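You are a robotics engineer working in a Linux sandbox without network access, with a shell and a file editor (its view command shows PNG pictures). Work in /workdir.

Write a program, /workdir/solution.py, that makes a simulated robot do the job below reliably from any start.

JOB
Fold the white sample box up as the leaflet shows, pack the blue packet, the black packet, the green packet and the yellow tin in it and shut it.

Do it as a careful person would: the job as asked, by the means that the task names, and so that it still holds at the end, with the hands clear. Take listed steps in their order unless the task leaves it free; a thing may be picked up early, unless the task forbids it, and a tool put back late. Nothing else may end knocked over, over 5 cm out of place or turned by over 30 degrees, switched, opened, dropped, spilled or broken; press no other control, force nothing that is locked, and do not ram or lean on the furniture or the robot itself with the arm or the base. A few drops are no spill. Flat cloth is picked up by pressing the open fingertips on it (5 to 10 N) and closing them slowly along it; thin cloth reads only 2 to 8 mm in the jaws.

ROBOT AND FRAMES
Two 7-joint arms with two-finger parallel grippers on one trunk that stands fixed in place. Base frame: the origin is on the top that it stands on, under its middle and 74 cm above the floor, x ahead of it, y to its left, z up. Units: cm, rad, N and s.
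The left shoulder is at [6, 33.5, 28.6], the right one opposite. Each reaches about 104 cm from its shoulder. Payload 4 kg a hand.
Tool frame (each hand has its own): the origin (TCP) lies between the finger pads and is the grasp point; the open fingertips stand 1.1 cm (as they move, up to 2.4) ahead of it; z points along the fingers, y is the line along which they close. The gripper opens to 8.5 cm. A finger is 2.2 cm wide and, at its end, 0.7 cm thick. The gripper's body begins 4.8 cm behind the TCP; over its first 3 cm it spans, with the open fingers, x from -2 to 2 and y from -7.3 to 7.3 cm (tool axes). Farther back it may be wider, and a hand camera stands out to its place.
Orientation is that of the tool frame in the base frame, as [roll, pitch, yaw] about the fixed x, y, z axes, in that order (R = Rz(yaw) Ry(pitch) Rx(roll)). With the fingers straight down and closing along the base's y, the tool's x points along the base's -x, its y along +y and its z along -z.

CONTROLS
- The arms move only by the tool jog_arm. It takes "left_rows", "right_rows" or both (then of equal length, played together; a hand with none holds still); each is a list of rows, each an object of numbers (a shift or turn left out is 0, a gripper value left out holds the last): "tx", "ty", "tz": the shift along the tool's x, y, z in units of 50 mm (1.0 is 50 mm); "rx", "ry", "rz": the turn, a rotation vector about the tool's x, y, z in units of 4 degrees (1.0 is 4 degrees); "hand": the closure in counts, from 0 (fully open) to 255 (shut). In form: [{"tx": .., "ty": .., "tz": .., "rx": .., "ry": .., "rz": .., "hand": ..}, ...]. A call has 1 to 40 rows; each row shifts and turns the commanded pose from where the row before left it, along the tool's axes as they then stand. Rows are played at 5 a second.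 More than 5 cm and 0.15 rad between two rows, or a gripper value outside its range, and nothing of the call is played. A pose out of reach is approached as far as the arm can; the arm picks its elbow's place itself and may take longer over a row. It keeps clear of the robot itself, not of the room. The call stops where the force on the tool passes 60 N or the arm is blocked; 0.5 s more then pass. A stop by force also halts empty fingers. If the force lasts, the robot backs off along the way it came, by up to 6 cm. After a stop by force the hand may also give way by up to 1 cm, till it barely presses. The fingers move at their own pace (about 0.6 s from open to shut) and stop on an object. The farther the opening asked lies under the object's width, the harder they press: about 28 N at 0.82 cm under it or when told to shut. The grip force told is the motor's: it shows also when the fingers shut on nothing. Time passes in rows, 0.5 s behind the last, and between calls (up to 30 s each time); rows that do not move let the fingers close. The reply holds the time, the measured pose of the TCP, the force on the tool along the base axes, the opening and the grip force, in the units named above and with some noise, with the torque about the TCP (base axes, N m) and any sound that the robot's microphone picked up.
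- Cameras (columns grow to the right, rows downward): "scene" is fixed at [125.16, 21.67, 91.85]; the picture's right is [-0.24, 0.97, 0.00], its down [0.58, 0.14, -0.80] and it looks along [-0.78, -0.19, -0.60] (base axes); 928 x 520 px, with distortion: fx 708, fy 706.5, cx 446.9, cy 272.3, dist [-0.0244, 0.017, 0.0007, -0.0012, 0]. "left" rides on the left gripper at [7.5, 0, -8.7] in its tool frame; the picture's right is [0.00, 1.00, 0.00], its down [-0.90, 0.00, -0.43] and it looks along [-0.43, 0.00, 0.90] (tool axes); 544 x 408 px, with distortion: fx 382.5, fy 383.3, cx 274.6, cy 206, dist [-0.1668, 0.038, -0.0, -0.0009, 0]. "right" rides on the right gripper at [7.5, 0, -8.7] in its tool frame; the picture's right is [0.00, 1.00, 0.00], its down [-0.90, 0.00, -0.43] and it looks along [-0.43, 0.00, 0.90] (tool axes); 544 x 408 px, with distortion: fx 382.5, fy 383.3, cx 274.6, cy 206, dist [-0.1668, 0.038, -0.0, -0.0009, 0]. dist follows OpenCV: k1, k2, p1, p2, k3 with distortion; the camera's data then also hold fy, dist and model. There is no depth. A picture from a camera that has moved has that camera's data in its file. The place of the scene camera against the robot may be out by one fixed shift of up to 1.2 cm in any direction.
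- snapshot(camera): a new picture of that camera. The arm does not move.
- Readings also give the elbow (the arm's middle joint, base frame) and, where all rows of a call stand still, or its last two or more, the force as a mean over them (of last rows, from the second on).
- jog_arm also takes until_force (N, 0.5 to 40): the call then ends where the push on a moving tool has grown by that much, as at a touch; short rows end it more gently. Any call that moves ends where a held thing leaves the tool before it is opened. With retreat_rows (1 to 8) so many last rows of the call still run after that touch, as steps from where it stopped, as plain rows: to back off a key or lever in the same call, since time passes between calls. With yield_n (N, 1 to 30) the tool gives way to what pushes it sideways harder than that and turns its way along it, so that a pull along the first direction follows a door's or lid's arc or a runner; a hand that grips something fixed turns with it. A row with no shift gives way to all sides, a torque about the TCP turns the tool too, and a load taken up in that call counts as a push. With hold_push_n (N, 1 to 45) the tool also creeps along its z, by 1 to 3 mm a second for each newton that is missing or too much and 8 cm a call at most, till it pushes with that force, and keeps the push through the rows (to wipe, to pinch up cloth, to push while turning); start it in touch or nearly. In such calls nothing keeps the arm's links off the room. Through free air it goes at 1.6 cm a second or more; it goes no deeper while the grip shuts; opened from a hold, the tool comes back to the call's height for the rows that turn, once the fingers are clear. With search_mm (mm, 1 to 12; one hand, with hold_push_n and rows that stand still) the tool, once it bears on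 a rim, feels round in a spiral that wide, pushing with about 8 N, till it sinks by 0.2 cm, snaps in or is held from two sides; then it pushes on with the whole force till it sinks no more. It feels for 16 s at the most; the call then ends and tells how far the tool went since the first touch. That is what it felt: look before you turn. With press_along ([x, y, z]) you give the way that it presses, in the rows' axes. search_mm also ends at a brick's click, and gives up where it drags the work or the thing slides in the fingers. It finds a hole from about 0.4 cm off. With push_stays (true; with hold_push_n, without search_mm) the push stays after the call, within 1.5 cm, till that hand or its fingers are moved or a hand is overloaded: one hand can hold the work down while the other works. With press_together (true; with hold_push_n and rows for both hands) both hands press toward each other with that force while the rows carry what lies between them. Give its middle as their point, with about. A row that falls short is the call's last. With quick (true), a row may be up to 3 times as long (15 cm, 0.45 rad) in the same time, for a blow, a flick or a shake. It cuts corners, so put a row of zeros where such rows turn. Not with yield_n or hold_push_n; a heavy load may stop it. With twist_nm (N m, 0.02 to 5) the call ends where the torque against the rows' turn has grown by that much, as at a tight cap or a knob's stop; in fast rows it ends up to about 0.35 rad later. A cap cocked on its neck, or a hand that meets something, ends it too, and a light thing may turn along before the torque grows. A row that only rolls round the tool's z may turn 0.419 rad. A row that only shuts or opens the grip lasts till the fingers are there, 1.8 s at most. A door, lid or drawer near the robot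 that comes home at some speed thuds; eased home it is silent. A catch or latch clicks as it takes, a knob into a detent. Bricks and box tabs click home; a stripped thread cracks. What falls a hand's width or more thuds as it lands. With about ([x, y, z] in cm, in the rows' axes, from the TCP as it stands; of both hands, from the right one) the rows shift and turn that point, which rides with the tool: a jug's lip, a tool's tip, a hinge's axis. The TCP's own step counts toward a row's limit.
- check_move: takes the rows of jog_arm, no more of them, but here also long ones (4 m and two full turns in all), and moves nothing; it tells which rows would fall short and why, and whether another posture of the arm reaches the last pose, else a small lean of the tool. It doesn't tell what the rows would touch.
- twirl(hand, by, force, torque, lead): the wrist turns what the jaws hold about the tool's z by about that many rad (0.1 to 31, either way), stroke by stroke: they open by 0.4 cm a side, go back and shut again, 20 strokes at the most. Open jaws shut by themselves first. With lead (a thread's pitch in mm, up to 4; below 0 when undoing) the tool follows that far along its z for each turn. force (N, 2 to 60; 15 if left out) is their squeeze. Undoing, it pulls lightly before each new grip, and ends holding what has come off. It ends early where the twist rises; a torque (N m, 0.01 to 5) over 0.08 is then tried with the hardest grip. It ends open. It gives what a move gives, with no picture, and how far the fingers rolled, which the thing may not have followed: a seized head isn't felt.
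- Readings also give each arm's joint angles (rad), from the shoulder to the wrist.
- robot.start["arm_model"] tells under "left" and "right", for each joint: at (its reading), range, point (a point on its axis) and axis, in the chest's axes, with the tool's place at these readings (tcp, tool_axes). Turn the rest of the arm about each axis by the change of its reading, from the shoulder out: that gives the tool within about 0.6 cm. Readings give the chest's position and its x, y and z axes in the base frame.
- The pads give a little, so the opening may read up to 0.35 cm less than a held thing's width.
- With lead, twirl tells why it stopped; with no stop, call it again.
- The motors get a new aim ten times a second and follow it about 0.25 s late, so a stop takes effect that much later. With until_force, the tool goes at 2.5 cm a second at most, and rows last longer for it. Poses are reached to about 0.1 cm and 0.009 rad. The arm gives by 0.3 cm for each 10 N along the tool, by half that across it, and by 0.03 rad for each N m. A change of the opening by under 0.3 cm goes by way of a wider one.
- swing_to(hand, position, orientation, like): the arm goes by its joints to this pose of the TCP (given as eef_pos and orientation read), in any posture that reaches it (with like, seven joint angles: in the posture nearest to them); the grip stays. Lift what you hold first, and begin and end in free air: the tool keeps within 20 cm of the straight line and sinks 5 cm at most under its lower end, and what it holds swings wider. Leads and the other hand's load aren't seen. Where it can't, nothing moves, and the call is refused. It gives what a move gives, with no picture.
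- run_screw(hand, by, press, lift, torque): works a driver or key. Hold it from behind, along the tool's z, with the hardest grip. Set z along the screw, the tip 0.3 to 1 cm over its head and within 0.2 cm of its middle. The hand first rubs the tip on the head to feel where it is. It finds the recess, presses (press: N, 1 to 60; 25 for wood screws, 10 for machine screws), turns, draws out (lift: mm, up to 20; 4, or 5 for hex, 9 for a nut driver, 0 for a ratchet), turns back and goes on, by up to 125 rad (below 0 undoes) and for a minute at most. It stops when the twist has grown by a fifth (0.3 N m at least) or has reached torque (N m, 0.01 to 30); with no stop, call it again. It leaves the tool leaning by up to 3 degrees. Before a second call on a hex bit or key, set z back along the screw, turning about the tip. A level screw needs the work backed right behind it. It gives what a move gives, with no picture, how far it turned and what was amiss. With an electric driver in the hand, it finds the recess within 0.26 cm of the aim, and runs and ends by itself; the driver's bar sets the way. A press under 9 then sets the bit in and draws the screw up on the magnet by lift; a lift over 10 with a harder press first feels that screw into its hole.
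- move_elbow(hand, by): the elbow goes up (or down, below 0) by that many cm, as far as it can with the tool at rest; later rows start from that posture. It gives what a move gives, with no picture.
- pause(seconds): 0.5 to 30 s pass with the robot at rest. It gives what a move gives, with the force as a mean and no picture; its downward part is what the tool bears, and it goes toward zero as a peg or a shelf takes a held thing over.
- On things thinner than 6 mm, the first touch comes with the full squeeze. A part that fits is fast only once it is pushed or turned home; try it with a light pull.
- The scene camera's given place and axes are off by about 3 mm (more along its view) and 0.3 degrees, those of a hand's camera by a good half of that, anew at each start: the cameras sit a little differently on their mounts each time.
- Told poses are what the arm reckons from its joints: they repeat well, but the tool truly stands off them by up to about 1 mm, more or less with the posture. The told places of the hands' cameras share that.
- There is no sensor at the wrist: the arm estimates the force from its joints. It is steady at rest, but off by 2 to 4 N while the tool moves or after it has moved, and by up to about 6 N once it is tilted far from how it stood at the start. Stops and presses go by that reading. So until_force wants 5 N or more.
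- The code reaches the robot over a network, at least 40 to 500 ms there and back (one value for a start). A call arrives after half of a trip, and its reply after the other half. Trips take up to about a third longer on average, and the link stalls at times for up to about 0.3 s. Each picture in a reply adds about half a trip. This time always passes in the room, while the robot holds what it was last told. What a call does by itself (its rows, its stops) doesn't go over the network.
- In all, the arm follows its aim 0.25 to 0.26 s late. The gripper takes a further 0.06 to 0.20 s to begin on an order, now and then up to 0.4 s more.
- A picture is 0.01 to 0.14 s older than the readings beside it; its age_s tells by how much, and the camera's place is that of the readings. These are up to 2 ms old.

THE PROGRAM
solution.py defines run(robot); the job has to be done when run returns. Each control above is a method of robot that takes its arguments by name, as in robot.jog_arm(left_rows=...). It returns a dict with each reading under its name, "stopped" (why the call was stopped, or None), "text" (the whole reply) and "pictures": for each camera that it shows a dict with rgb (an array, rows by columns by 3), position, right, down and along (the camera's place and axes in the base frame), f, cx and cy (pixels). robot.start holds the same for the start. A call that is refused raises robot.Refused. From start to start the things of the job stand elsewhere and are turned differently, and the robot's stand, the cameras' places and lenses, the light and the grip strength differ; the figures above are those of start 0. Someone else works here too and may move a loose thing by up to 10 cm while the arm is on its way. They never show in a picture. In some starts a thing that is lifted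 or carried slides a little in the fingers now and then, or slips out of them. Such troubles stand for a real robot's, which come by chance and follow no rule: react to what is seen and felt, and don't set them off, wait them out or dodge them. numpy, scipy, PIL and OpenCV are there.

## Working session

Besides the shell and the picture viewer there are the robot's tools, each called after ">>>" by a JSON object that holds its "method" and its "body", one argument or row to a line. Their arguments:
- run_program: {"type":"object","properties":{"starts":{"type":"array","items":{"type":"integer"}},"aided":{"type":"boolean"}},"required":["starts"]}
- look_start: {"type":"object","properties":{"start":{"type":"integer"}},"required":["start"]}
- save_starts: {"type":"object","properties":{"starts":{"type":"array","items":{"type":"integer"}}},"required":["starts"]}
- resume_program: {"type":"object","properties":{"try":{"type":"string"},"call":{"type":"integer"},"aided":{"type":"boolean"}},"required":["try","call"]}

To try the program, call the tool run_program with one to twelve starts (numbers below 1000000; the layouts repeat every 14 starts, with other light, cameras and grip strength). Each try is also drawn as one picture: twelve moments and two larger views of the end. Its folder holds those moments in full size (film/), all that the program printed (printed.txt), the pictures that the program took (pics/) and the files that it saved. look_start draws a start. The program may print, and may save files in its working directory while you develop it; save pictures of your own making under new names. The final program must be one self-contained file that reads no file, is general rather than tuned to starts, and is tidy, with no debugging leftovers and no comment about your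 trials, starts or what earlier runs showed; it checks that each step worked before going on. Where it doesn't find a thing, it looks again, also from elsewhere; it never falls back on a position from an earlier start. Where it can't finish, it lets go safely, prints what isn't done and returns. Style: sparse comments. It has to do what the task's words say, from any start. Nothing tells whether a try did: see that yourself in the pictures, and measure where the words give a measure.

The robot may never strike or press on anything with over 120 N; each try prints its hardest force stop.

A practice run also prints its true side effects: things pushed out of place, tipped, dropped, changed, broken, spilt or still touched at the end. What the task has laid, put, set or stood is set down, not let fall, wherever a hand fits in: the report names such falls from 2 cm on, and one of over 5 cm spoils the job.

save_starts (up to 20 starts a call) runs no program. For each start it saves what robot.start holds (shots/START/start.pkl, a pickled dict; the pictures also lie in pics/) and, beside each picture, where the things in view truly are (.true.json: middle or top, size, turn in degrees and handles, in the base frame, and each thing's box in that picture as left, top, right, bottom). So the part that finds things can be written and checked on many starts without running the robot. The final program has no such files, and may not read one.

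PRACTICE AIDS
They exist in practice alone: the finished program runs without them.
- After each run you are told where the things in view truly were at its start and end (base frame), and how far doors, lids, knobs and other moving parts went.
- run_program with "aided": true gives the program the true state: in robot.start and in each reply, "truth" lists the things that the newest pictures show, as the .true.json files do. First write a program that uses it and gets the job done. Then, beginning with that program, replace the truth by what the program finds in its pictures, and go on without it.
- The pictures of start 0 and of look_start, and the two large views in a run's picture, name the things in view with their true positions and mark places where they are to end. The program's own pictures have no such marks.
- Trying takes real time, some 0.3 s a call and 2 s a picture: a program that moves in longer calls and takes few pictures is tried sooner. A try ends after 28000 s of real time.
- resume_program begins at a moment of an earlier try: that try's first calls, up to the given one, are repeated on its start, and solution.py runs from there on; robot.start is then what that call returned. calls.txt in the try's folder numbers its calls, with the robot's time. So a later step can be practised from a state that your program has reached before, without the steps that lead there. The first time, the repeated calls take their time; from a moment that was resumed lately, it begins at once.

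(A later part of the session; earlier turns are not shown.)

```bash
cd /workdir; cat src/a_base.py src/b_rig.py
```

```text
"""Fold the sample box, pack the four things in it and shut it. Units: cm, N; hinge and yaw angles in degrees."""
import itertools
from collections import Counter, namedtuple

import cv2
import numpy as np
from scipy import ndimage, sparse
from scipy.sparse.csgraph import dijkstra
from scipy.spatial import cKDTree
from scipy.spatial.transform import Rotation

X, Y, Z = np.eye(3)
HANDS = ('left', 'right')
OTHER = {'left': 'right', 'right': 'left'}
OPEN = 8.5


class Trouble(Exception):
    pass


def need(condition, complaint):
    if not condition:
        raise Trouble(complaint)


# ---------------------------------------------------------------- geometry

def sin(a):
    return np.sin(np.radians(a))


def cos(a):
    return np.cos(np.radians(a))


def norm(v):
    return np.linalg.norm(v, axis=-1)


def wrap(a):
    return (a + 180) % 360 - 180


def polar(a):
    return np.array([cos(a), sin(a)])


def spin(axis, angle):
    """Rotation matrices about a unit axis, for one angle or an array of them (rad)."""
    k = np.cross(np.eye(3), axis)
    angle = np.asarray(angle, float)[..., None, None]
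    return np.eye(3) + np.sin(angle) * k + (1 - np.cos(angle)) * (k @ k)


def turn_between(a, b):
    return Rotation.from_matrix(a.T @ b).as_rotvec()


def facing(z, x):
    """Tool axes with the fingers along z and the camera on the side of x."""
    z = z / norm(z)
    y = np.cross(z, x)
    y = y / norm(y)
    return np.stack([np.cross(y, z), y, z], 1)


def down(toward, lean):
    return toward * sin(lean) - Z * cos(lean)


def to_base(place, p, R=None):
    """Carry points (or a pose) from a frame on the table, place = (x, y, yaw), into the base frame."""
    place = np.asarray(place, float)
    B = spin(Z, np.radians(place[..., 2]))
    p = (B @ np.asarray(p, float)[..., None])[..., 0] + place * [1, 1, 0]
    return p if R is None else (p, B @ R)


def placed(place, poses):
    """Poses, given as (position, axes, gap[, force]) in a frame on the table, in the base frame."""
    return [(*to_base(place, *pose[:2]), pose[2], *(to_base((0, 0, place[2]), f) for f in pose[3:])) for pose in poses]


def to_local(place, p):
    place = np.asarray(place, float)
    return ((p - place * [1, 1, 0])[..., None, :] @ spin(Z, np.radians(place[..., 2])))[..., 0, :]


# ---------------------------------------------------------------- arm model

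UPPER, FORE, WRIST = 42.08, 31.43, 30.95
SIDE = {'left': 1, 'right': -1}
SHOULDER = {h: np.array([6, 33.5 * s, 28.6]) for h, s in SIDE.items()}
JOINT_SIGNS = {h: np.array([-s, 1, s, 1, s, 1, s]) for h, s in SIDE.items()}
JOINT_STIFFNESS = np.array([950] * 4 + [620] * 3) * 100
TOOL_GIVE = np.array([.017, .017, .03])
FLIP = np.diag([-1., -1, 1])
RADII = np.array([1.2, 1.2, 1.9, 1.9, 2.3, 2.3, 4.2, 2.6, 2.6, 4.5, 4.7, 4.7, 4.9, 4.5, 4.5, 4.8, 5.5, 5, 5, 5])
HAND_BALLS = 13
HAND, ARM = slice(HAND_BALLS), slice(HAND_BALLS, None)
COLUMNS = ((0, 0, 5.5, 14), (0, 0, 2.5, 150), (6, 33.5, 5.2, 34), (6, -33.5, 5.2, 34))


def tip_ahead(gap):
    return np.sqrt(5.7 ** 2 - (gap / 2 - .55) ** 2) - 3.29


def posture(hand, p, R):
    """Joint angles with the elbow up, each counted right-handed about its link."""
    v = p - WRIST * R[..., 2] - SHOULDER[hand]
    j1 = np.arctan2(v[..., 1], v[..., 0])
    j4 = np.arccos(np.clip((norm(v) ** 2 - UPPER ** 2 - FORE ** 2) / (2 * UPPER * FORE), -1, 1))
    j2 = np.arctan2(norm(v[..., :2]), v[..., 2]) - np.arctan2(FORE * np.sin(j4), UPPER + FORE * np.cos(j4))
    M = np.swapaxes(spin(Z, j1) @ spin(Y, j2 + j4), -1, -2) @ R @ FLIP
    return np.stack([j1, j2, 0 * j1, j4, np.arctan2(M[..., 1, 2], M[..., 0, 2]),
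                     np.arccos(np.clip(M[..., 2, 2], -1, 1)), np.arctan2(M[..., 2, 1], -M[..., 2, 0])], -1)


def forward(hand, q):
    """Tool pose and the joints' (point, axis) pairs."""
    p, R, joints = SHOULDER[hand], np.eye(3), []
    for i, length in enumerate((0, 0, UPPER, 0, FORE, 0, WRIST)):
        axis = Y if i % 2 else Z
        joints.append((p, R @ axis))
        R = R @ spin(axis, q[..., i])
        p = p + length * R[..., 2]
    return p, R @ FLIP, joints


def hand_balls(gap):
    tip = tip_ahead(gap)
    fingers = [(0, s * y, z) for y, z in ((gap / 2 + .2, tip - 1.2), (gap / 2 + 1.2, tip - 5.1), (4.5, -6.7))
               for s in (-1, 1)]
    return np.array(fingers + [(0, 0, -9), (7.3, 0, -10.3), (6, 0, -14), (-.5, 0, -14), (0, 0, -19.5),
                               (0, 0, -25), (0, 0, -WRIST)])


def balls(hand, p, R, gap):
    """Centres of the balls (RADII) that stand for an arm, and its joint angles."""
    q = posture(hand, p, R)
    tool = p[..., None, :] + hand_balls(gap) @ np.swapaxes(R, -1, -2)
    lean = np.sin(q[..., 1])
    elbow = SHOULDER[hand] + UPPER * np.stack([lean * np.cos(q[..., 0]), lean * np.sin(q[..., 0]),
                                               np.cos(q[..., 1])], -1)
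    links = [tool[..., -1, :] * (1 - u) + elbow * u for u in (.25, .5, .75, 1)]
    links += [elbow * (1 - u) + SHOULDER[hand] * u for u in (.22, .44, .66)]
    return np.concatenate([tool, np.stack(links, -2)], -2), q


def joint_margin(q):
    """Roughly the travel that is left before a joint's limit or a singular posture."""
    return np.minimum.reduce([(q[..., 3] - .42) * 9, (2.5 - q[..., 3]) * 20, (2.02 - q[..., 5]) * 25,
                              (q[..., 5] - .2) * 25, (2.2 - abs(q[..., 0])) * 25, (2.2 - abs(q[..., 4])) * 25])


def apart(a, b, which_a=slice(None), which_b=slice(None)):
    a, b = a[..., which_a, :], b[..., which_b, :]
    squares = (a * a).sum(-1)[..., None] + (b * b).sum(-1)[..., None, :] - 2 * a @ np.swapaxes(b, -1, -2)
    return (np.sqrt(np.maximum(squares, 0)) - RADII[which_a, None] - RADII[which_b]).min((-1, -2))


def from_columns(points):
    return np.min([np.maximum(norm(points[..., :2] - (x, y)) - r, points[..., 2] - top)
                   for x, y, r, top in COLUMNS], 0)


# ---------------------------------------------------------------- moving the arms

SHORT_OF = 'out of reach'


class Rig:
    """Moves the hands along ways: lists of (position, axes[, gap[, force to exert]]) in the base frame."""

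    def __init__(self, robot):
        self.robot, self.room, self.heard = robot, None, ''
        self.reading = robot.start
        self.aim = {h: self.pose(h) for h in HANDS}
        self.carrying = None

    def call(self, control, **arguments):
        try:
            reply = getattr(self.robot, control)(**arguments)
        except self.robot.Refused as refusal:
            raise Trouble(f'{control} was refused: {refusal}')
        if 'left_eef_pos' in reply:
            self.reading = reply
        self.heard += ''.join(line for line in reply['text'].split('\n') if 'heard' in line)
        return reply

    def pose(self, hand):
        return (np.array(self.reading[hand + '_eef_pos'], float),
                Rotation.from_euler('xyz', self.reading[hand + '_orientation']).as_matrix())

    def joints(self, hand):
        return JOINT_SIGNS[hand] * self.reading[hand + '_joint angles']

    def gap(self, hand):
        return float(np.clip(self.reading[hand + '_finger_gap'], 0, OPEN))

    def body(self, hand):
        return balls(hand, *self.pose(hand), self.gap(hand))[0]

    def give(self, hand):
        """The tool's compliance matrix, cm per N."""
        p, R, joints = forward(hand, self.joints(hand))
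        J = np.array([np.cross(axis, p - point) for point, axis in joints]).T
        return J / JOINT_STIFFNESS @ J.T + R * TOOL_GIVE @ R.T

    def lag(self, hand):
        return self.aim[hand][0] - self.pose(hand)[0]

    def wait(self, seconds):
        self.call('pause', seconds=seconds)

    def picture(self, camera):
        return self.call('snapshot', camera=camera)['pictures'][camera]

    def rows(self, ways, step, turn):
        rows, at = {h: [] for h in ways}, {h: self.aim[h] for h in ways}
        for k in range(max(map(len, ways.values()))):
            goals = {h: way[min(k, len(way) - 1)] for h, way in ways.items()}
            n = int(max(max(norm(g[0] - at[h][0]) / step, norm(turn_between(at[h][1], g[1])) / turn)
                        for h, g in goals.items())) + 1
            for h, goal in goals.items():
                p, R = at[h]
                shift, rotation = (goal[0] - p) / n, turn_between(R, goal[1]) / n
                for _ in range(n):
                    values = np.r_[R.T @ shift / 5, np.degrees(rotation) / 4].tolist()
                    row = dict(zip(('tx', 'ty', 'tz', 'rx', 'ry', 'rz'), values))
                    if len(goal) > 2 and goal[2] is not None:
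                        row['hand'] = float(np.clip(255 * (1 - goal[2] / OPEN), 0, 255))
                    rows[h].append(row)
                    R = R @ Rotation.from_rotvec(rotation).as_matrix()
                at[h] = goal[:2]
        return rows, at

    def play(self, ways, step=4.5, turn=.145, **options):
        """Returns why the move stopped early, or None."""
        ways = {h: [(w[0] + self.give(h) @ w[3], *w[1:3]) if len(w) > 3 else w for w in way]
                for h, way in ways.items()}
        rows, ends = self.rows(ways, step, turn)
        for i in range(0, len(next(iter(rows.values()))), 40):
            reply = self.call('jog_arm', **{h + '_rows': r[i:i + 40] for h, r in rows.items()}, **options)
            stop = reply['stopped']
            if not stop and SHORT_OF in reply['text']:
                stop = SHORT_OF
            if stop:
                self.aim.update({h: self.pose(h) for h in ways})
                return stop
        self.aim.update(ends)
        return None

    def go(self, hand, way, step=1., turn=.12):
        """Follow a way to its end; a card that leaves the fingers only interrupts it."""
        for _ in range(4):
            stop = self.play({hand: way}, step, turn)
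            if not stop or 'left the tool' not in stop:
                break
            p = self.pose(hand)[0]
            way = way[min(int(np.argmin([norm(w[0] - p) for w in way])) + 1, len(way) - 1):]
        need(not stop, f'the {hand} hand stopped: {stop}')

    def grip(self, hand, gap):
        self.go(hand, [(*self.aim[hand], gap)] * 3)
        return self.gap(hand)

    def press(self, hand, touch, force):
        """Bear down at a pose, deeper or less deep till the arm gives as it does under that force."""
        force = min(force, 3 / self.give(hand)[2, 2])  # an arm that lags by more counts as blocked
        for _ in range(3):
            self.go(hand, [(*touch[:3], -force * Z)], .4)
            miss = self.pose(hand)[0][2] - touch[0][2]
            if abs(miss) < .1 * force * self.give(hand)[2, 2]:
                return
            touch = (touch[0] + np.clip(miss, -.4, .4) * Z, *touch[1:])

    def lower(self, hand, goal):
        """Descend by feel."""
        self.aim[hand] = self.pose(hand)
        stop = self.play({hand: [goal]}, .5, until_force=12)
        need(not stop, f'the {hand} hand met something on its way down')

    def rise(self, hand, height):
        p, R = self.pose(hand)
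        if p[2] < height - .5:
            top = np.r_[p[:2], height]
            self.go(hand, [(p, R), (within_reach(hand, top, R), R)], 3)

    def disentangle(self, height, hands=HANDS):
        """Raise the hands; where one is hemmed in, the higher one steps away from what is nearest."""
        for hand in list(hands) * 4:
            try:
                self.rise(hand, height)
            except Trouble:
                mover = max(hands, key=lambda h: self.pose(h)[0][2] + 3 * (h == hand))
                p, R = self.aim[mover] = self.pose(mover)
                steps = p + [np.r_[3 * polar(a), 1] for a in range(0, 360, 30)]
                centres, free = self.leeway(mover, steps, np.array([R] * len(steps)), self.gap(mover))
                free = np.minimum(free, apart(centres, self.body(OTHER[mover])[None]))
                self.play({mover: [(steps[free.argmax()], R)]}, 1, until_force=15)

    def route(self, hand, start, goal, height, roll, straight):
        """Up, over and down, unwinding the wrist the way that its limit allows."""
        ends = [(within_reach(hand, np.r_[p[:2], max(p[2], height)], R), R) for p, R in (start, goal[:2])]
        qa, qb = (posture(hand, *end) for end in ends)
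        qa[6] += 2 * np.pi * np.round((roll - qa[6]) / (2 * np.pi))
        n = int(max(norm(ends[1][0] - ends[0][0]) / 3.6, abs(qb - qa).max() / .115)) + 2
        u = np.linspace(0, 1, n)[:, None]
        p, R, _ = forward(hand, qa + (qb - qa) * u)
        line = ends[0][0] + (ends[1][0] - ends[0][0]) * u
        p = line if straight else np.c_[p[:, :2], line[:, 2]]
        up, fall = (np.linspace(a, b, int(norm(b - a) / 4.2) + 2)
                    for a, b in ((start[0], ends[0][0]), (ends[1][0], goal[0])))
        p = np.r_[up[1:-1], p, fall[1:]]
        R = np.array([start[1]] * (len(up) - 2) + list(R) + [goal[1]] * (len(fall) - 1))
        return np.r_[within_reach(hand, p[:-1], R[:-1]), p[-1:]], R

    def leeway(self, hand, p, R, gap):
        centres, q = balls(hand, p, R, gap)
        room = self.room.clearance(centres) if self.room else 9
        return centres, np.minimum(room, joint_margin(q) + 2)

    def travel(self, goals, height=9.):
        """Bring hands to their goals through free air. What falls short is planned anew, then in another way."""
        for attempt in range(5):
            for ways in self.plan(goals, height, attempt):
                self.aim.update({h: self.pose(h) for h in ways})
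                stop = self.play(ways)
                if stop:
                    break
            if stop != SHORT_OF:
                break
            for hand in goals:
                self.straighten(hand)
        need(not stop, f'the arms stopped on their way: {stop}')
        for hand in goals:
            self.straighten(hand)

    def plan(self, goals, height, attempt):
        """The legs of a journey, on which an idle hand is moved aside if need be."""
        best, orders = None, list(leg_orders(goals))
        orders = orders[-2:] if attempt > 1 else orders
        for detours, legs in itertools.product((0, 150), orders):
            if best and best[0] > (.5 if detours else 2):
                break
            plan = self.plan_legs(legs, height, detours, max(attempt - 2, 0))
            if best is None or plan[0] > best[0] + .3 * (best[0] > 0):
                best = plan
        need(best[0] > -.5, 'no free way for the arms')
        return best[1]

    def routes(self, hand, start, goal, height, roll, detours, variant):
        """Direct ways, ever higher, then ways by postures ever farther off them. A load goes straight if it can."""
        levels = [height] + [z for z in (16, 24, 32, 40) if z > height]
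        for level in levels[-variant:]:
            yield self.route(hand, start, goal, level, roll, hand == self.carrying)
        random = np.random.default_rng(variant)
        qa, qb = posture(hand, *start), posture(hand, *goal[:2])
        qa[6] = roll
        for scatter in np.linspace(.3, .9, detours):
            level = random.choice(levels)
            p, R, _ = forward(hand, qa + random.random() * (qb - qa) + scatter * random.normal(size=7) * [1, .5, 0, 1, 1, 1, .3])
            via = np.r_[p[:2], np.clip(p[2], max(level, 16), 50)], R
            if R[2, 2] < -.4 and self.leeway(hand, via[0][None], R[None], OPEN)[1][0] > 2:
                there = self.route(hand, start, via, level, roll, False)
                onward = self.route(hand, via, goal, level, posture(hand, *via)[6], False)
                yield map(np.concatenate, zip(there, onward))

    def plan_legs(self, legs, height, detours, variant):
        at = {h: self.pose(h) for h in HANDS}
        roll = {h: self.joints(h)[6] for h in HANDS}
        gaps = {h: self.gap(h) for h in HANDS}
        worst, plan = 9, []
        for leg in legs:
            ways, swept = {}, {h: balls(h, *at[h], gaps[h])[0][None] for h in HANDS}
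            for h, goal in leg.items():
                gap = goal[2] if len(goal) > 2 else None
                gaps[h] = gaps[h] if gap is None else gap
                options = []
                for p, R in self.routes(h, at[h], goal, height, roll[h], detours, variant):
                    centres, free = self.leeway(h, p, R, gaps[h])
                    free = min(free.min() + 3 - np.clip(min(free[0], free[-1]), 0, 3), 3)
                    if len(leg) == 1:
                        free = min(free, passing(centres, swept[OTHER[h]]))
                    options.append((free, p, R, centres))
                    if free >= 2.4:
                        break
                free, p, R, swept[h] = max(options, key=lambda option: option[0])
                ways[h] = [(a, b, gap if a[2] >= min(height, p[-1, 2]) - .1 else None) for a, b in zip(p, R)]
                worst, at[h], roll[h] = min(worst, free), goal[:2], posture(h, *goal[:2])[6]
            worst = min(worst, passing(*swept.values()))
            plan.append(ways)
        return worst, plan

    def straighten(self, hand):
        """Bring an elbow that has drifted back to where the plans expect it."""
        q = posture(hand, *self.pose(hand))
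        elbow = self.body(hand)[HAND_BALLS + 3]
        if norm(elbow - self.reading[hand + '_elbow']) > 6 and abs(q[6]) < 2.9:
            self.call('move_elbow', hand=hand, by=20)
        self.aim[hand] = self.pose(hand)


def within_reach(hand, p, R):
    v = p - WRIST * R[..., 2] - SHOULDER[hand]
    reach = np.sqrt(np.maximum(np.where(p[..., 2] > 12, 71, 73) ** 2 - v[..., 2] ** 2, 1))
    return p - v * [1, 1, 0] * np.maximum(1 - reach / norm(v[..., :2]), 0)[..., None]


def passing(a, b):
    """How well two moving arms clear each other. A lack counts little, as the robot keeps them from touching."""
    steps = np.arange(max(len(a), len(b)))
    between = apart(*(centres[np.minimum(steps, len(centres) - 1)] for centres in (a, b)))
    between = between.min() - max(min(between[0], between[-1], 6) - 2.5, 0)
    return max(between, between / 50)


def ready(hand):
    return np.array([40., 40 * SIDE[hand], 38]), facing(-Z, X)


def leg_orders(goals):
    yield [goals]
    if len(goals) == 2:
        for h in HANDS:
            yield [{h: goals[h]}, {OTHER[h]: goals[OTHER[h]]}]
    for h in goals:
        aside = {OTHER[h]: ready(OTHER[h])}
        rest = [{OTHER[h]: goals[OTHER[h]]}] if len(goals) == 2 else []
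        yield [{**aside, h: goals[h]}] + rest
        yield [aside, {h: goals[h]}] + rest
```

```bash
cd /workdir; cat src/c_model.py src/f_plan.py src/dbg.py
```

```text
# ---------------------------------------------------------------- the box and the things

# The box's frame: origin in the middle of its floor, x across, -y to the front wall, +y to the lid.
CARD = .3
SIGNS = (-1, 1)


def strip(y0, y1, half):
    return [(-half, y0), (half, y0), (half, y1), (-half, y1)]


def mirrored(outline, sx, sy=1):
    return [(sx * x, sy * y) for x, y in outline]


# name: parent, direction away from the hinge, the hinge's distance along it, outline on the flat blank
PANELS = {
    'floor': (None, Y, 0, strip(-7.66, 7.66, 8.65)),
    'front': ('floor', -Y, 7.66, strip(-7.66, -12.78, 8.79)),
    'top': ('front', -Y, 12.78, strip(-12.78, -13.43, 8.4)),
    'inner': ('top', -Y, 13.43, strip(-13.43, -18.45, 8.15)),
    'back': ('floor', Y, 7.66, strip(7.66, 12.77, 8.7)),
    'lid': ('back', Y, 12.77, strip(12.77, 27.04, 8.19)),
    'flap': ('lid', Y, 27.04, [(-7.7, 27.04), (7.7, 27.04), (6.5, 31.25), (-6.5, 31.25)]),
    **{('side', s): ('floor', s * X, 8.65, mirrored([(8.65, -7.35), (13.74, -7.35), (13.74, 7.35), (8.65, 7.35)], s))
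       for s in SIGNS},
    **{('ear', s, t): (('side', s), t * Y, 7.33,
                       mirrored([(8.95, 7.33), (13.55, 7.33), (13.55, 11.3), (12.55, 13.26), (8.95, 13.26)], s, t))
       for s in SIGNS for t in SIGNS},
    **{('wing', s): ('lid', s * X, 8.19, mirrored([(8.19, 13.4), (9.2, 13.6), (10.4, 14.8), (11.5, 16.3), (12.4, 18),
                                                    (12.4, 24.6), (8.19, 26.3)], s)) for s in SIGNS},
}
# name: length, width, height
THINGS = {'blue packet': (7, 3.6, 1.9), 'black packet': (6.6, 3, 1.7), 'green packet': (5.2, 4, 1.9),
          'yellow tin': (4.8, 4.8, 1.8)}
SLOTS = {'blue packet': (-3.2, -2.4), 'black packet': (3.4, 3.4), 'green packet': (3.1, -3.3), 'yellow tin': (-2.7, 4.3)}


def panels(angles):
    """Each panel's mid-plane outline and inner normal in the box's frame."""
    frames, out = {None: (np.eye(3), np.zeros(3))}, {}
    for name, (parent, away, distance, outline) in PANELS.items():
        R, t = frames[parent]
        hinge, Q = away * distance + CARD / 2 * Z, spin(np.cross(away, Z), np.radians(angles.get(name, 0)))
        R, t = frames[name] = R @ Q, t + R @ (hinge - Q @ hinge)
        out[name] = np.c_[outline, np.full(len(outline), CARD / 2)] @ R.T + t, R[:, 2]
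    return out


def edge_points(outline, spacing):
    return np.concatenate([np.linspace(a, b, int(norm(b - a) / spacing) + 1, endpoint=False)
                           for a, b in zip(outline, np.roll(outline, -1, 0))])


def box_points(angles, spacing=2.5):
    """Points on the edges of all panels and within the large ones."""
    shape = panels(angles)
    outlines = [mid for mid, _ in shape.values()]
    outlines += [(shape[k][0] + shape[k][0].mean(0)) / 2 for k in ('floor', 'lid')]
    points = np.concatenate([edge_points(outline, spacing) for outline in outlines])
    return points[np.unique(np.round(points / spacing * 2), axis=0, return_index=True)[1]]


def box_middle(angles):
    return np.mean([mid.mean(0) for mid, _ in panels(angles).values()], 0) * [1, 1, 0] + 2 * Y


def from_thing(name, place, points):
    """Distance across the table from a thing's outline."""
    p, half = abs(to_local(place, points)[..., :2]), np.array(THINGS[name][:2]) / 2
    if 'tin' in name:
        return norm(p) - half[0]
    return norm(np.maximum(p - half, 0)) + np.minimum((p - half).max(-1), 0)


def footprint(name):
    a, b = np.array(THINGS[name][:2]) / 2
    if 'tin' in name:
        return np.array([a * polar(t) for t in range(0, 360, 20)])
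    return np.array([(-a, -b), (a, -b), (a, b), (-a, b)])


def solid(name, place):
    outline = footprint(name)
    return to_base(place, np.concatenate([np.c_[outline, np.full(len(outline), z)] for z in (0, THINGS[name][2])]))



# ---------------------------------------------------------------- choosing hands and places

ENOUGH, AMPLE = .7, 2.5
FIRM_REACH = 82  # farther out, an arm gives too much to hold the box
Choice = namedtuple('Choice', 'step work hand helper')


def spread(points, places):
    c, s = cos(places[:, 2:]), sin(places[:, 2:])
    x, y, z = np.asarray(points, float).T
    return np.stack([places[:, :1] + c * x - s * y, places[:, 1:2] + s * x + c * y, z + 0 * c], -1)


def touching(things, points, places):
    """Per place of the box, which of the things lie at these points."""
    world = spread(points[points[:, 2] < 2.5], places)
    return np.array([from_thing(name, at, world).min(1, initial=9) < 1.2 for name, at in things.items()],
                    bool).reshape(len(things), len(places)).T


def is_flat(angles):
    return max(angles.get(('side', s), 0) for s in SIGNS) <= 60


def grips(angles):
    """Ways to take hold of the box: by a standing wall or, while it is flat, by pressing on it."""
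    found = []
    walls = [(name, s) for name, s in itertools.product([('side', -1), ('side', 1), 'front'], SIGNS)
             if angles.get(name, 0) > 60]
    for name, flip in walls:
        _, out, distance, _ = PANELS[name]
        along, lean = np.cross(out, Z), 90 - min(angles[name], 90)
        thick, inset = (1, .33) if name == 'front' else (CARD, 0)
        for slant in (0, 25, -25):
            R = spin(out * cos(lean) - Z * sin(lean), np.radians(slant)) @ facing(down(-out, lean), flip * along)
            pose = tip(out * (distance - inset + 2.6 * sin(lean)) + 2.7 * Z, R, thick, grip=3.5)
            found.append(Way(abs(slant) / 50, take=[pose], hold=[(*pose[:2], thick - .8)]))
    if is_flat(angles):
        for spot, lean, turn in itertools.product(((0, 3), (0, -5), (0, 11)), (0, 20), range(0, 360, 90)):
            back = np.r_[polar(turn), 0]
            touch = tip((*spot, CARD + 1.1 * sin(lean)), facing(down(-back, lean), back), 6)
            found.append(Way(lean / 40 + abs(spot[1] - 3) / 16, take=[raised(touch, .8)], hold=[(*touch[:3], -14 * Z)]))
    return found


class Planner:
    def __init__(self, room):
        self.room, self.doubts = room, Counter()

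    def reach(self, hand, poses, places, roll_limit=3.3):
        """An arm's leeway in poses that are given in a frame at each of the places, and its balls."""
        centres, q = (np.stack(part, 1) for part in zip(*(balls(hand, *to_base(places, *pose[:2]), pose[2])
                                                          for pose in poses)))
        roll = abs(np.unwrap(q[..., 6], axis=1))
        return np.minimum.reduce([joint_margin(q), self.room.clearance(centres), (roll_limit - roll) * 6]).min(1), centres

    def footing(self, feet, places):
        feet = np.array(feet, float)
        return (from_grid(self.room.inland, spread(feet, places)) - feet[:, 2]).min(1) + ENOUGH

    def box_leeway(self, points, places):
        world = spread(points, places)
        return np.minimum(self.room.free(world).min(1), from_columns(world[:, points[:, 2] > 1]).min(1, initial=9))

    def rate(self, step, places, angles):
        """A mark for the best way to do a step at each place (below 0: none), and that way."""
        marks, choices = np.full(len(places), -9.), [None] * len(places)
        limit = np.minimum(self.footing([*step.feet, (*box_middle(angles)[:2], 3)], places), AMPLE)
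        for work, hand in itertools.product(step.works, HANDS):
            live = np.flatnonzero((limit >= ENOUGH) & (marks < limit - .2))
            margin, centres = self.reach(hand, work.keys, places[live])
            margin = np.minimum(margin, limit[live])
            for helper in work.helpers:
                choice = Choice(step, work, hand, helper)
                drawback = .3 * (work.drawback + (helper.drawback if helper else 0)) + .4 * self.doubts[choice]
                some = np.flatnonzero((margin >= ENOUGH) & (margin - drawback > marks[live] + .1))
                both = self.with_helper(choice, places[live[some]], centres[some], margin[some]) if helper else margin[some]
                mark = np.where(both >= ENOUGH, np.maximum(both - drawback, 0), -9)
                for i, value in zip(live[some], mark):
                    if value > marks[i]:
                        marks[i], choices[i] = value, choice
        live = np.flatnonzero(marks >= 0)
        free = self.box_leeway(step.sweep(angles), places[live])
        marks[live] = np.where(free >= ENOUGH, np.minimum(marks[live], free), -9)
        return marks, choices

    def with_helper(self, choice, places, worker, margin):
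        own, helper = self.reach(OTHER[choice.hand], choice.helper.keys, places)
        stretch = norm(to_base(places, (*choice.helper.foot, 0))[:, :2] - SHOULDER[OTHER[choice.hand]][:2])
        margin = np.minimum.reduce([margin, own, self.footing([(*choice.helper.foot, 2)], places),
                                    (FIRM_REACH - stretch) / 3])
        for some in np.array_split(np.flatnonzero(margin >= ENOUGH), len(margin) // 500 + 1):
            a, b = worker[some, :, None], helper[some, None]
            between = np.minimum(apart(a, b, ARM), apart(a, b, HAND, ARM)).min((1, 2))
            margin[some] = np.minimum(margin[some], between - 1)
        return margin

    def choose(self, steps, place, angles):
        rated = [self.rate(step, place[None], angles) for step in steps]
        marks, choices = max(rated, key=lambda r: r[0][0])
        return choices[0] if marks[0] >= 0 else None

    def ways_about(self, place, angles, things):
        """The places that the box can be slid to, each with its cost, its forerunner and the grips that reach it."""
        ways = grips(angles)
        turns = 1 if is_flat(angles) else 36
        axes = [np.arange(low + (at - low) % 2, high, 2) for at, low, high in zip(place, (-10, -70), (80, 70))]
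        cells = np.stack(np.meshgrid(*axes, place[2] + 10 * np.arange(turns), indexing='ij'), -1)
        places, here = cells.reshape(-1, 3), norm(cells - place).argmin()
        footing = self.footing([(*box_middle(angles)[:2], 4), (0, 0, 3)], places)
        keep = np.flatnonzero(footing >= min(footing[here], ENOUGH))
        points = box_points(angles, 3.5)
        free = self.box_leeway(points, places[keep])
        passable = free >= min(free[keep == here][0] - .05, 1.2)
        keep, free = keep[passable], free[passable]
        options = list(itertools.product(ways, HANDS))
        held = np.array([self.reach(hand, way['take'], places[keep], 3)[0] >= ENOUGH for way, hand in options]).T
        usable = held.any(1) | (keep == here)
        keep, free, held = keep[usable], free[usable], held[usable]
        toll = (1 + 3 * ramp(free, 3, .5) + .5 * touching(things, points, places[keep]).sum(1)
                + ramp(from_columns(spread(points, places[keep])).min(1), 0, -2))
        number = np.full(len(places), -1)
        number[keep] = np.arange(len(keep))
        number = np.pad(number.reshape(cells.shape[:3]), ((1, 1), (1, 1), (0, 0)), constant_values=-1)
        edges = []
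        for move in itertools.product((-1, 0, 1), (-1, 0, 1), (0, 1) if turns > 1 else (0,)):
            other = np.roll(number, move, (0, 1, 2))
            a, b = number[(number >= 0) & (other >= 0)], other[(number >= 0) & (other >= 0)]
            shared = (held[a] & held[b]).any(1)
            edges.append(np.c_[a, b, norm(np.multiply(move, (1, 1, 1.3))) * (toll[a] + toll[b])][shared])
        a, b, length = np.concatenate(edges).T
        graph = sparse.csr_matrix((length, (a.astype(int), b.astype(int))), (len(keep),) * 2)
        cost, before = dijkstra(graph, False, np.flatnonzero(keep == here)[0], True)
        return places[keep], cost, before, held, options

    def worth(self, groups, places, angles, things, floor):
        """How much of the remaining work can be done at each place."""
        value, live = np.zeros(len(places)), np.arange(len(places))
        for rank, group in enumerate(groups):
            marks = np.array([self.rate(step, places[live], angles)[0] for step in group])
            for step, good in zip(group, marks >= floor):
                zone = np.r_[step.works[0].low()[::3], box_points(angles, 3.5)]
                value[live[good]] -= touching(things, zone, places[live[good]]).sum(1) * 5 / len(group)
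            value[live] += np.where(marks >= floor, 10 + 6 * marks, 0).sum(0)
            if rank == 0:
                value[(marks < floor).all(0)] = -np.inf
            live = live[(marks >= floor).all(0)]
            angles = {**angles, **{k: a for step in group for k, a in step.goal.items()}}
        return value

    def relocation(self, groups, place, angles, things):
        """The first slide toward a place where the work can go on: hand, grip and the places on the way."""
        places, cost, before, held, options = self.ways_about(place, angles, things)
        near = np.argsort(cost)[1:np.isfinite(cost).sum()]
        for floor in (1.2, 0):
            value = (self.worth(groups, places[near], angles, things, floor) - cost[near] / 2
                     - np.maximum(22 - places[near, 0], 0))
            if np.isfinite(value).any():
                break
        need(np.isfinite(value).any(), 'there is no place where the arms can do the next fold')
        path = [near[value.argmax()]]
        while before[path[0]] >= 0:
            path.insert(0, before[path[0]])
        turns = np.unwrap(places[path, 2], period=360)
        return np.c_[places[path, :2], turns], held[path], options

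    def viewpoint(self, focus, height, tilts, liking):
        """A hand and a pose for a picture of a point; liking(hand, pose) decides among those within reach."""
        options = []
        for hand, azimuth, (rank, tilt) in itertools.product(HANDS, range(0, 360, 20), enumerate(tilts)):
            out = np.r_[polar(azimuth), 0]
            R = facing(down(out, tilt), out)
            pose = focus + height * (Z + out * np.tan(np.radians(21 - tilt))) - R @ (7.5, 0, -8.7), R, OPEN
            margin = self.reach(hand, [pose], np.zeros((1, 3)), 2.9)[0][0]
            sight = np.linspace(focus + 3 * Z, pose[0], 12)
            if margin > 1.5:
                clear = min(from_columns(sight).min(), self.room.free(sight).min(), 8)
                options.append((liking(hand, pose) - rank + clear / 2 + min(margin, 5) / 3, hand, pose))
        need(options, 'no hand can get a look')
        return max(options, key=lambda option: option[0])[1:]

    def can_hold(self, hand, grasp, gap, places, obstacles):
        pose = grasp.p, grasp.R, gap
        margin, centres = self.reach(hand, [raised(pose, 7), pose], places, 3.1)
        near = (obstacles.query(centres[:, 1, HAND])[0] - RADII[HAND]).min(1)
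        margin = np.minimum(np.minimum(margin, near + 1), AMPLE)
        return np.where(margin >= ENOUGH, margin, -np.inf)

    def transfer(self, name, source, targets, merits, obstacles, worst):
        """The best hand, grasp and target for moving a thing, or None."""
        best, found = -np.inf, None
        for grasp, hand in itertools.product(grasps(name), HANDS):
            drawback = grasp.drawback + self.doubts[name, hand, grasp.R.tobytes()]
            if grasp.drawback > worst or AMPLE + merits.max(initial=-np.inf) - drawback <= best:
                continue
            take = self.can_hold(hand, grasp, grasp.opening, source[None], obstacles)[0]
            live = np.flatnonzero(take + merits - drawback > best)
            if len(live):
                put = self.can_hold(hand, grasp, grasp.width + .8, targets[live], obstacles)
                value = np.minimum(take, put) + merits[live] - drawback
                if value.max() > best:
                    best, found = value.max(), (hand, grasp, targets[live[value.argmax()]])
        return found


# ======== development only
import pickle, time, os, traceback, builtins
np.set_printoptions(precision=2, suppress=True, linewidth=170)
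TRUTH, NCALL, JOB, T0 = {}, [0], [None], time.time()
def log(*a):
    with open('log.txt', 'a') as f: builtins.print(*a, file=f)
def print(*a): log('##', ' '.join(map(str, a))[:110])
SHORT = {('side',-1):'left side',('side',1):'right side','front':'front wall','top':'wall top','inner':'inner wall','back':'back wall','lid':'lid','flap':'flap'}
def nm(k): return k if isinstance(k, str) else k[0][0] + ''.join('-+'[x > 0] for x in k[1:])
_call = Rig.call
def call(self, control, **kw):
    NCALL[0] += 1
    r = _call(self, control, **kw)
    if r.get('truth') and r.get('pictures'):
        self.fresh = {t['name'].replace('white sample box ', ''): t for t in r['truth']}; TRUTH.update(self.fresh)
    extra = [l for l in r['text'].split('\n') if l and not l.startswith(('left_', 'right_', 'clock', 'chest', 'left joints allow', 'right joints allow', 'taken', 'stops so far'))]
    if extra and control != 'move_elbow' and 'left the tool' not in extra[0]: log('     >>', NCALL[0], control, ' | '.join(extra).split('; the commanded')[0][:150])
    return r
Rig.call = call
def true_place():
    t = TRUTH.get('inside')
    if t: return np.r_[(np.array(t['top']) - to_base((0, 0, t['yaw']), (0, .17, 0)))[:2], t['yaw']]
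def state(job):
    s = 'at %s' % np.round(np.r_[job.place[:2], wrap(job.place[2])], 1); tp = true_place()
    if tp is not None: s += ' err %s %.1f' % (to_local(tp, job.place * [1, 1, 0])[:2], wrap(job.place[2] - tp[2]))
    return s
def true_angles(skip=()):
    return ' '.join('%s=%.0f' % (''.join(w[0] for w in k.split()) + ('ng' if 'wing' in k else ''), v['now']) for k, v in sorted(TRUTH.items()) if 'now' in v and abs(v['now']) > 1 and not any(w in k for w in skip))
def wrapm(cls, name, before=None, after=None):
    f = getattr(cls, name)
    def g(self, *a, **k):
        if before: before(self, *a, **k)
        r = f(self, *a, **k)
        if after: after(self, r, *a, **k)
        return r
    setattr(cls, name, g)
def stamp(j): return '[%d %.0fs %.0fr]' % (NCALL[0], j.rig.reading['clock'], time.time() - T0)
KEEP = []
_init = View.__init__
def vinit(self, camera, picture, bodies, room=None):
    self.raw = (camera, picture, bodies); _init(self, camera, picture, bodies, room)
View.__init__ = vinit
def looked(j, r, focus=None, loose=(), *a, **k):
    if loose or box_match(j.views, *j.box)[0] < .9: log('   look', state(j), 'm%.2f' % box_match(j.views, *j.box)[0], 'n%d' % len(j.views), *['%s=%d' % (nm(n), j.angles.get(n, 0)) for n in loose], '|', true_angles(('ear', 'side') if 'front' in j.angles or 'inner' in j.angles else ()) if loose else '')
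    pickle.dump(([v.raw for v in j.views], j.place, j.angles, loose, dict(TRUTH), j.whites), open('look%03d.pkl' % NCALL[0], 'wb'))
def save(j):
    pickle.dump(dict(room=j.rig.room.__dict__, place=j.place, angles=j.angles, things=j.things, packed=j.packed, whites=j.whites, views=[v.raw for v in j.views], todo=[s.name for g in j.groups for s in g]), open('state%03d.pkl' % NCALL[0], 'wb'))
def therr(j, n): return '' if n not in TRUTH or n not in j.things else 'err %s' % (j.things[n][:2] - TRUTH[n]['centre'][:2])
wrapm(Job, 'look_at_box', None, looked)
wrapm(Job, 'advance', save)
wrapm(Job, 'map_room', None, lambda j, r, vs: pickle.dump(([v.raw for v in vs], j.place, j.things, j.whites), open('survey.pkl', 'wb')))
wrapm(Job, 'survey', None, lambda j, r: log(stamp(j), 'survey', state(j), *['%s %s' % (n[:3], np.round(p).astype(int)) for n, p in j.things.items()]))
wrapm(Job, 'fold', lambda j, c: log(stamp(j), 'FOLD', nm(c.step.name), c.hand, c.step.works.index(c.work), c.work.helpers.index(c.helper)))
wrapm(Job, 'slide', lambda j, h, w, p: log(stamp(j), 'SLIDE', h, np.round(w.poses[0][0]), w.drawback, 'to', np.round(np.r_[p[-1][:2], wrap(p[-1][2])], 1), len(p)))
wrapm(Job, 'carry', lambda j, n, h, g, t, l=0: log(stamp(j), 'PACK' if l else 'PARK', n, h, 'db%.1f' % g.drawback, np.round(j.things[n]), '->', np.round(t), therr(j, n)))
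wrapm(Job, 'find', None, lambda j, r, n: log('   found', n, np.round(j.things[n]), therr(j, n)))
wrapm(Job, 'box_stayed', None, lambda j, r, h: log('   hover', r, state(j)) if not r else None)
wrapm(Act, 'bears', None, lambda a, r, p, d: log('   settle %.2f bears %.2f' % (displaced(a.held_at, a.place), r)))
wrapm(Rig, 'press', None, lambda g, r, h, t, f: log('   press', h, 'F', np.round(g.reading[h + '_force']), 'miss', g.pose(h)[0] - t[0]) if abs(g.reading[h + '_force'][2] - f) > 6 else 0)
SHOTS = []
def verbose(act, hand):
    if not VERBOSE or JOB[0].last.name not in VERBOSE[0]: return
    g = act.rig; p = to_local(act.place, g.pose(hand)[0]); B = spin(Z, np.radians(act.place[2]))
    s = '%s p %s lag %s F %s gap %.2f' % (hand[0], p, g.lag(hand) @ B, np.round(g.reading[hand + '_force'] @ B), g.gap(hand))
    line = [f.line for f in traceback.extract_stack() if f.name == 'perform'][-1]
    pic = g.picture('scene'); v = View('scene', pic, {}); u = v.project(to_base(act.place, (0, -8 if JOB[0].last.name == 'front' else 16 if JOB[0].last.name == 'back' else 3, 8))).astype(int)
    im = cv2.getRectSubPix(np.asarray(pic['rgb']), (300, 225), (float(u[0]), float(u[1])))
    tag = line[line.find('['):].replace("'", '').split(',')[0] if '[' in line else line[4:14]
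    SHOTS.append(cv2.putText(im.copy(), tag, (3, 14), 0, .5, (255, 0, 0), 1))
    cv2.imwrite('shots%d.png' % ((len(SHOTS) - 1) // 16), np.vstack([np.hstack((SHOTS[(len(SHOTS) - 1) // 16 * 16:] + [0 * im] * 16)[i:i + 4]) for i in range(0, 16, 4)])[..., ::-1])
    tp = true_place()
    log('     ', NCALL[0], tag, s, '|', true_angles(VERBOSE[1]), '|', to_local(act.place, tp * [1, 1, 0])[:2], '%.0f' % wrap(tp[2] - act.place[2]))
wrapm(Act, 'work', None, lambda a, r, *k: verbose(a, a.worker))
wrapm(Act, 'help', None, lambda a, r, *k: verbose(a, OTHER[a.worker]))
_survey = Job.survey
def survey(self):
    JOB[0] = self
    global RESUME
    if isinstance(RESUME, list):
        def when(r): return float(open('/workdir/runs/%s/calls.txt' % r[0]).read().split('\n')[r[1] - 1].split()[1])
        RESUME = '/workdir/runs/%s/state%03d.pkl' % min(RESUME, key=lambda r: abs(when(r) - self.rig.reading['clock']))
        log(RESUME)
    if RESUME:
        d = pickle.load(open(RESUME, 'rb')); room = Room.__new__(Room); room.__dict__.update(d['room'])
        self.rig.room, self.planner = room, Planner(room)
        self.place, self.angles, self.things, self.packed, self.whites = (d[k] for k in ('place', 'angles', 'things', 'packed', 'whites'))
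        self.views = [View(*raw, room) for raw in d['views']]
        for v in self.views: v.balance(*self.whites[v.camera])
        self.groups = [g for g in ([s for s in g if s.name in d['todo'] + ['back'] * ('back' not in self.angles)] for g in self.groups) if g]
        NCALL[0] = int(RESUME[-7:-4]); self.surveyed = True
        if VERBOSE and len(VERBOSE) > 3: stay = Job.box_stayed; Job.box_stayed = lambda j, h: (stay(j, h), setattr(j, 'place', j.place + to_base((0, 0, j.place[2]), VERBOSE[3])))[0]
    else: _survey(self)
Job.survey = survey
_adv = Job.advance
def adv(self):
    if STOP and STOP not in [s.name for g in self.groups for s in g] or VERBOSE and self.planner.doubts.total() >= VERBOSE[2]: save(self); self.groups = []; return True
    return _adv(self)
Job.advance = adv
_rinit = Rig.__init__
def rinit(self, robot):
    if 'left_eef_pos' not in robot.start: robot.start.update(robot.pause(seconds=.5)); NCALL[0] += 1
    _rinit(self, robot)
Rig.__init__ = rinit
_run = run
def run(robot):
    try: _run(robot)
    except Exception: log(traceback.format_exc()); raise
    log('END', '%.0fr' % (time.time() - T0), true_angles())
```

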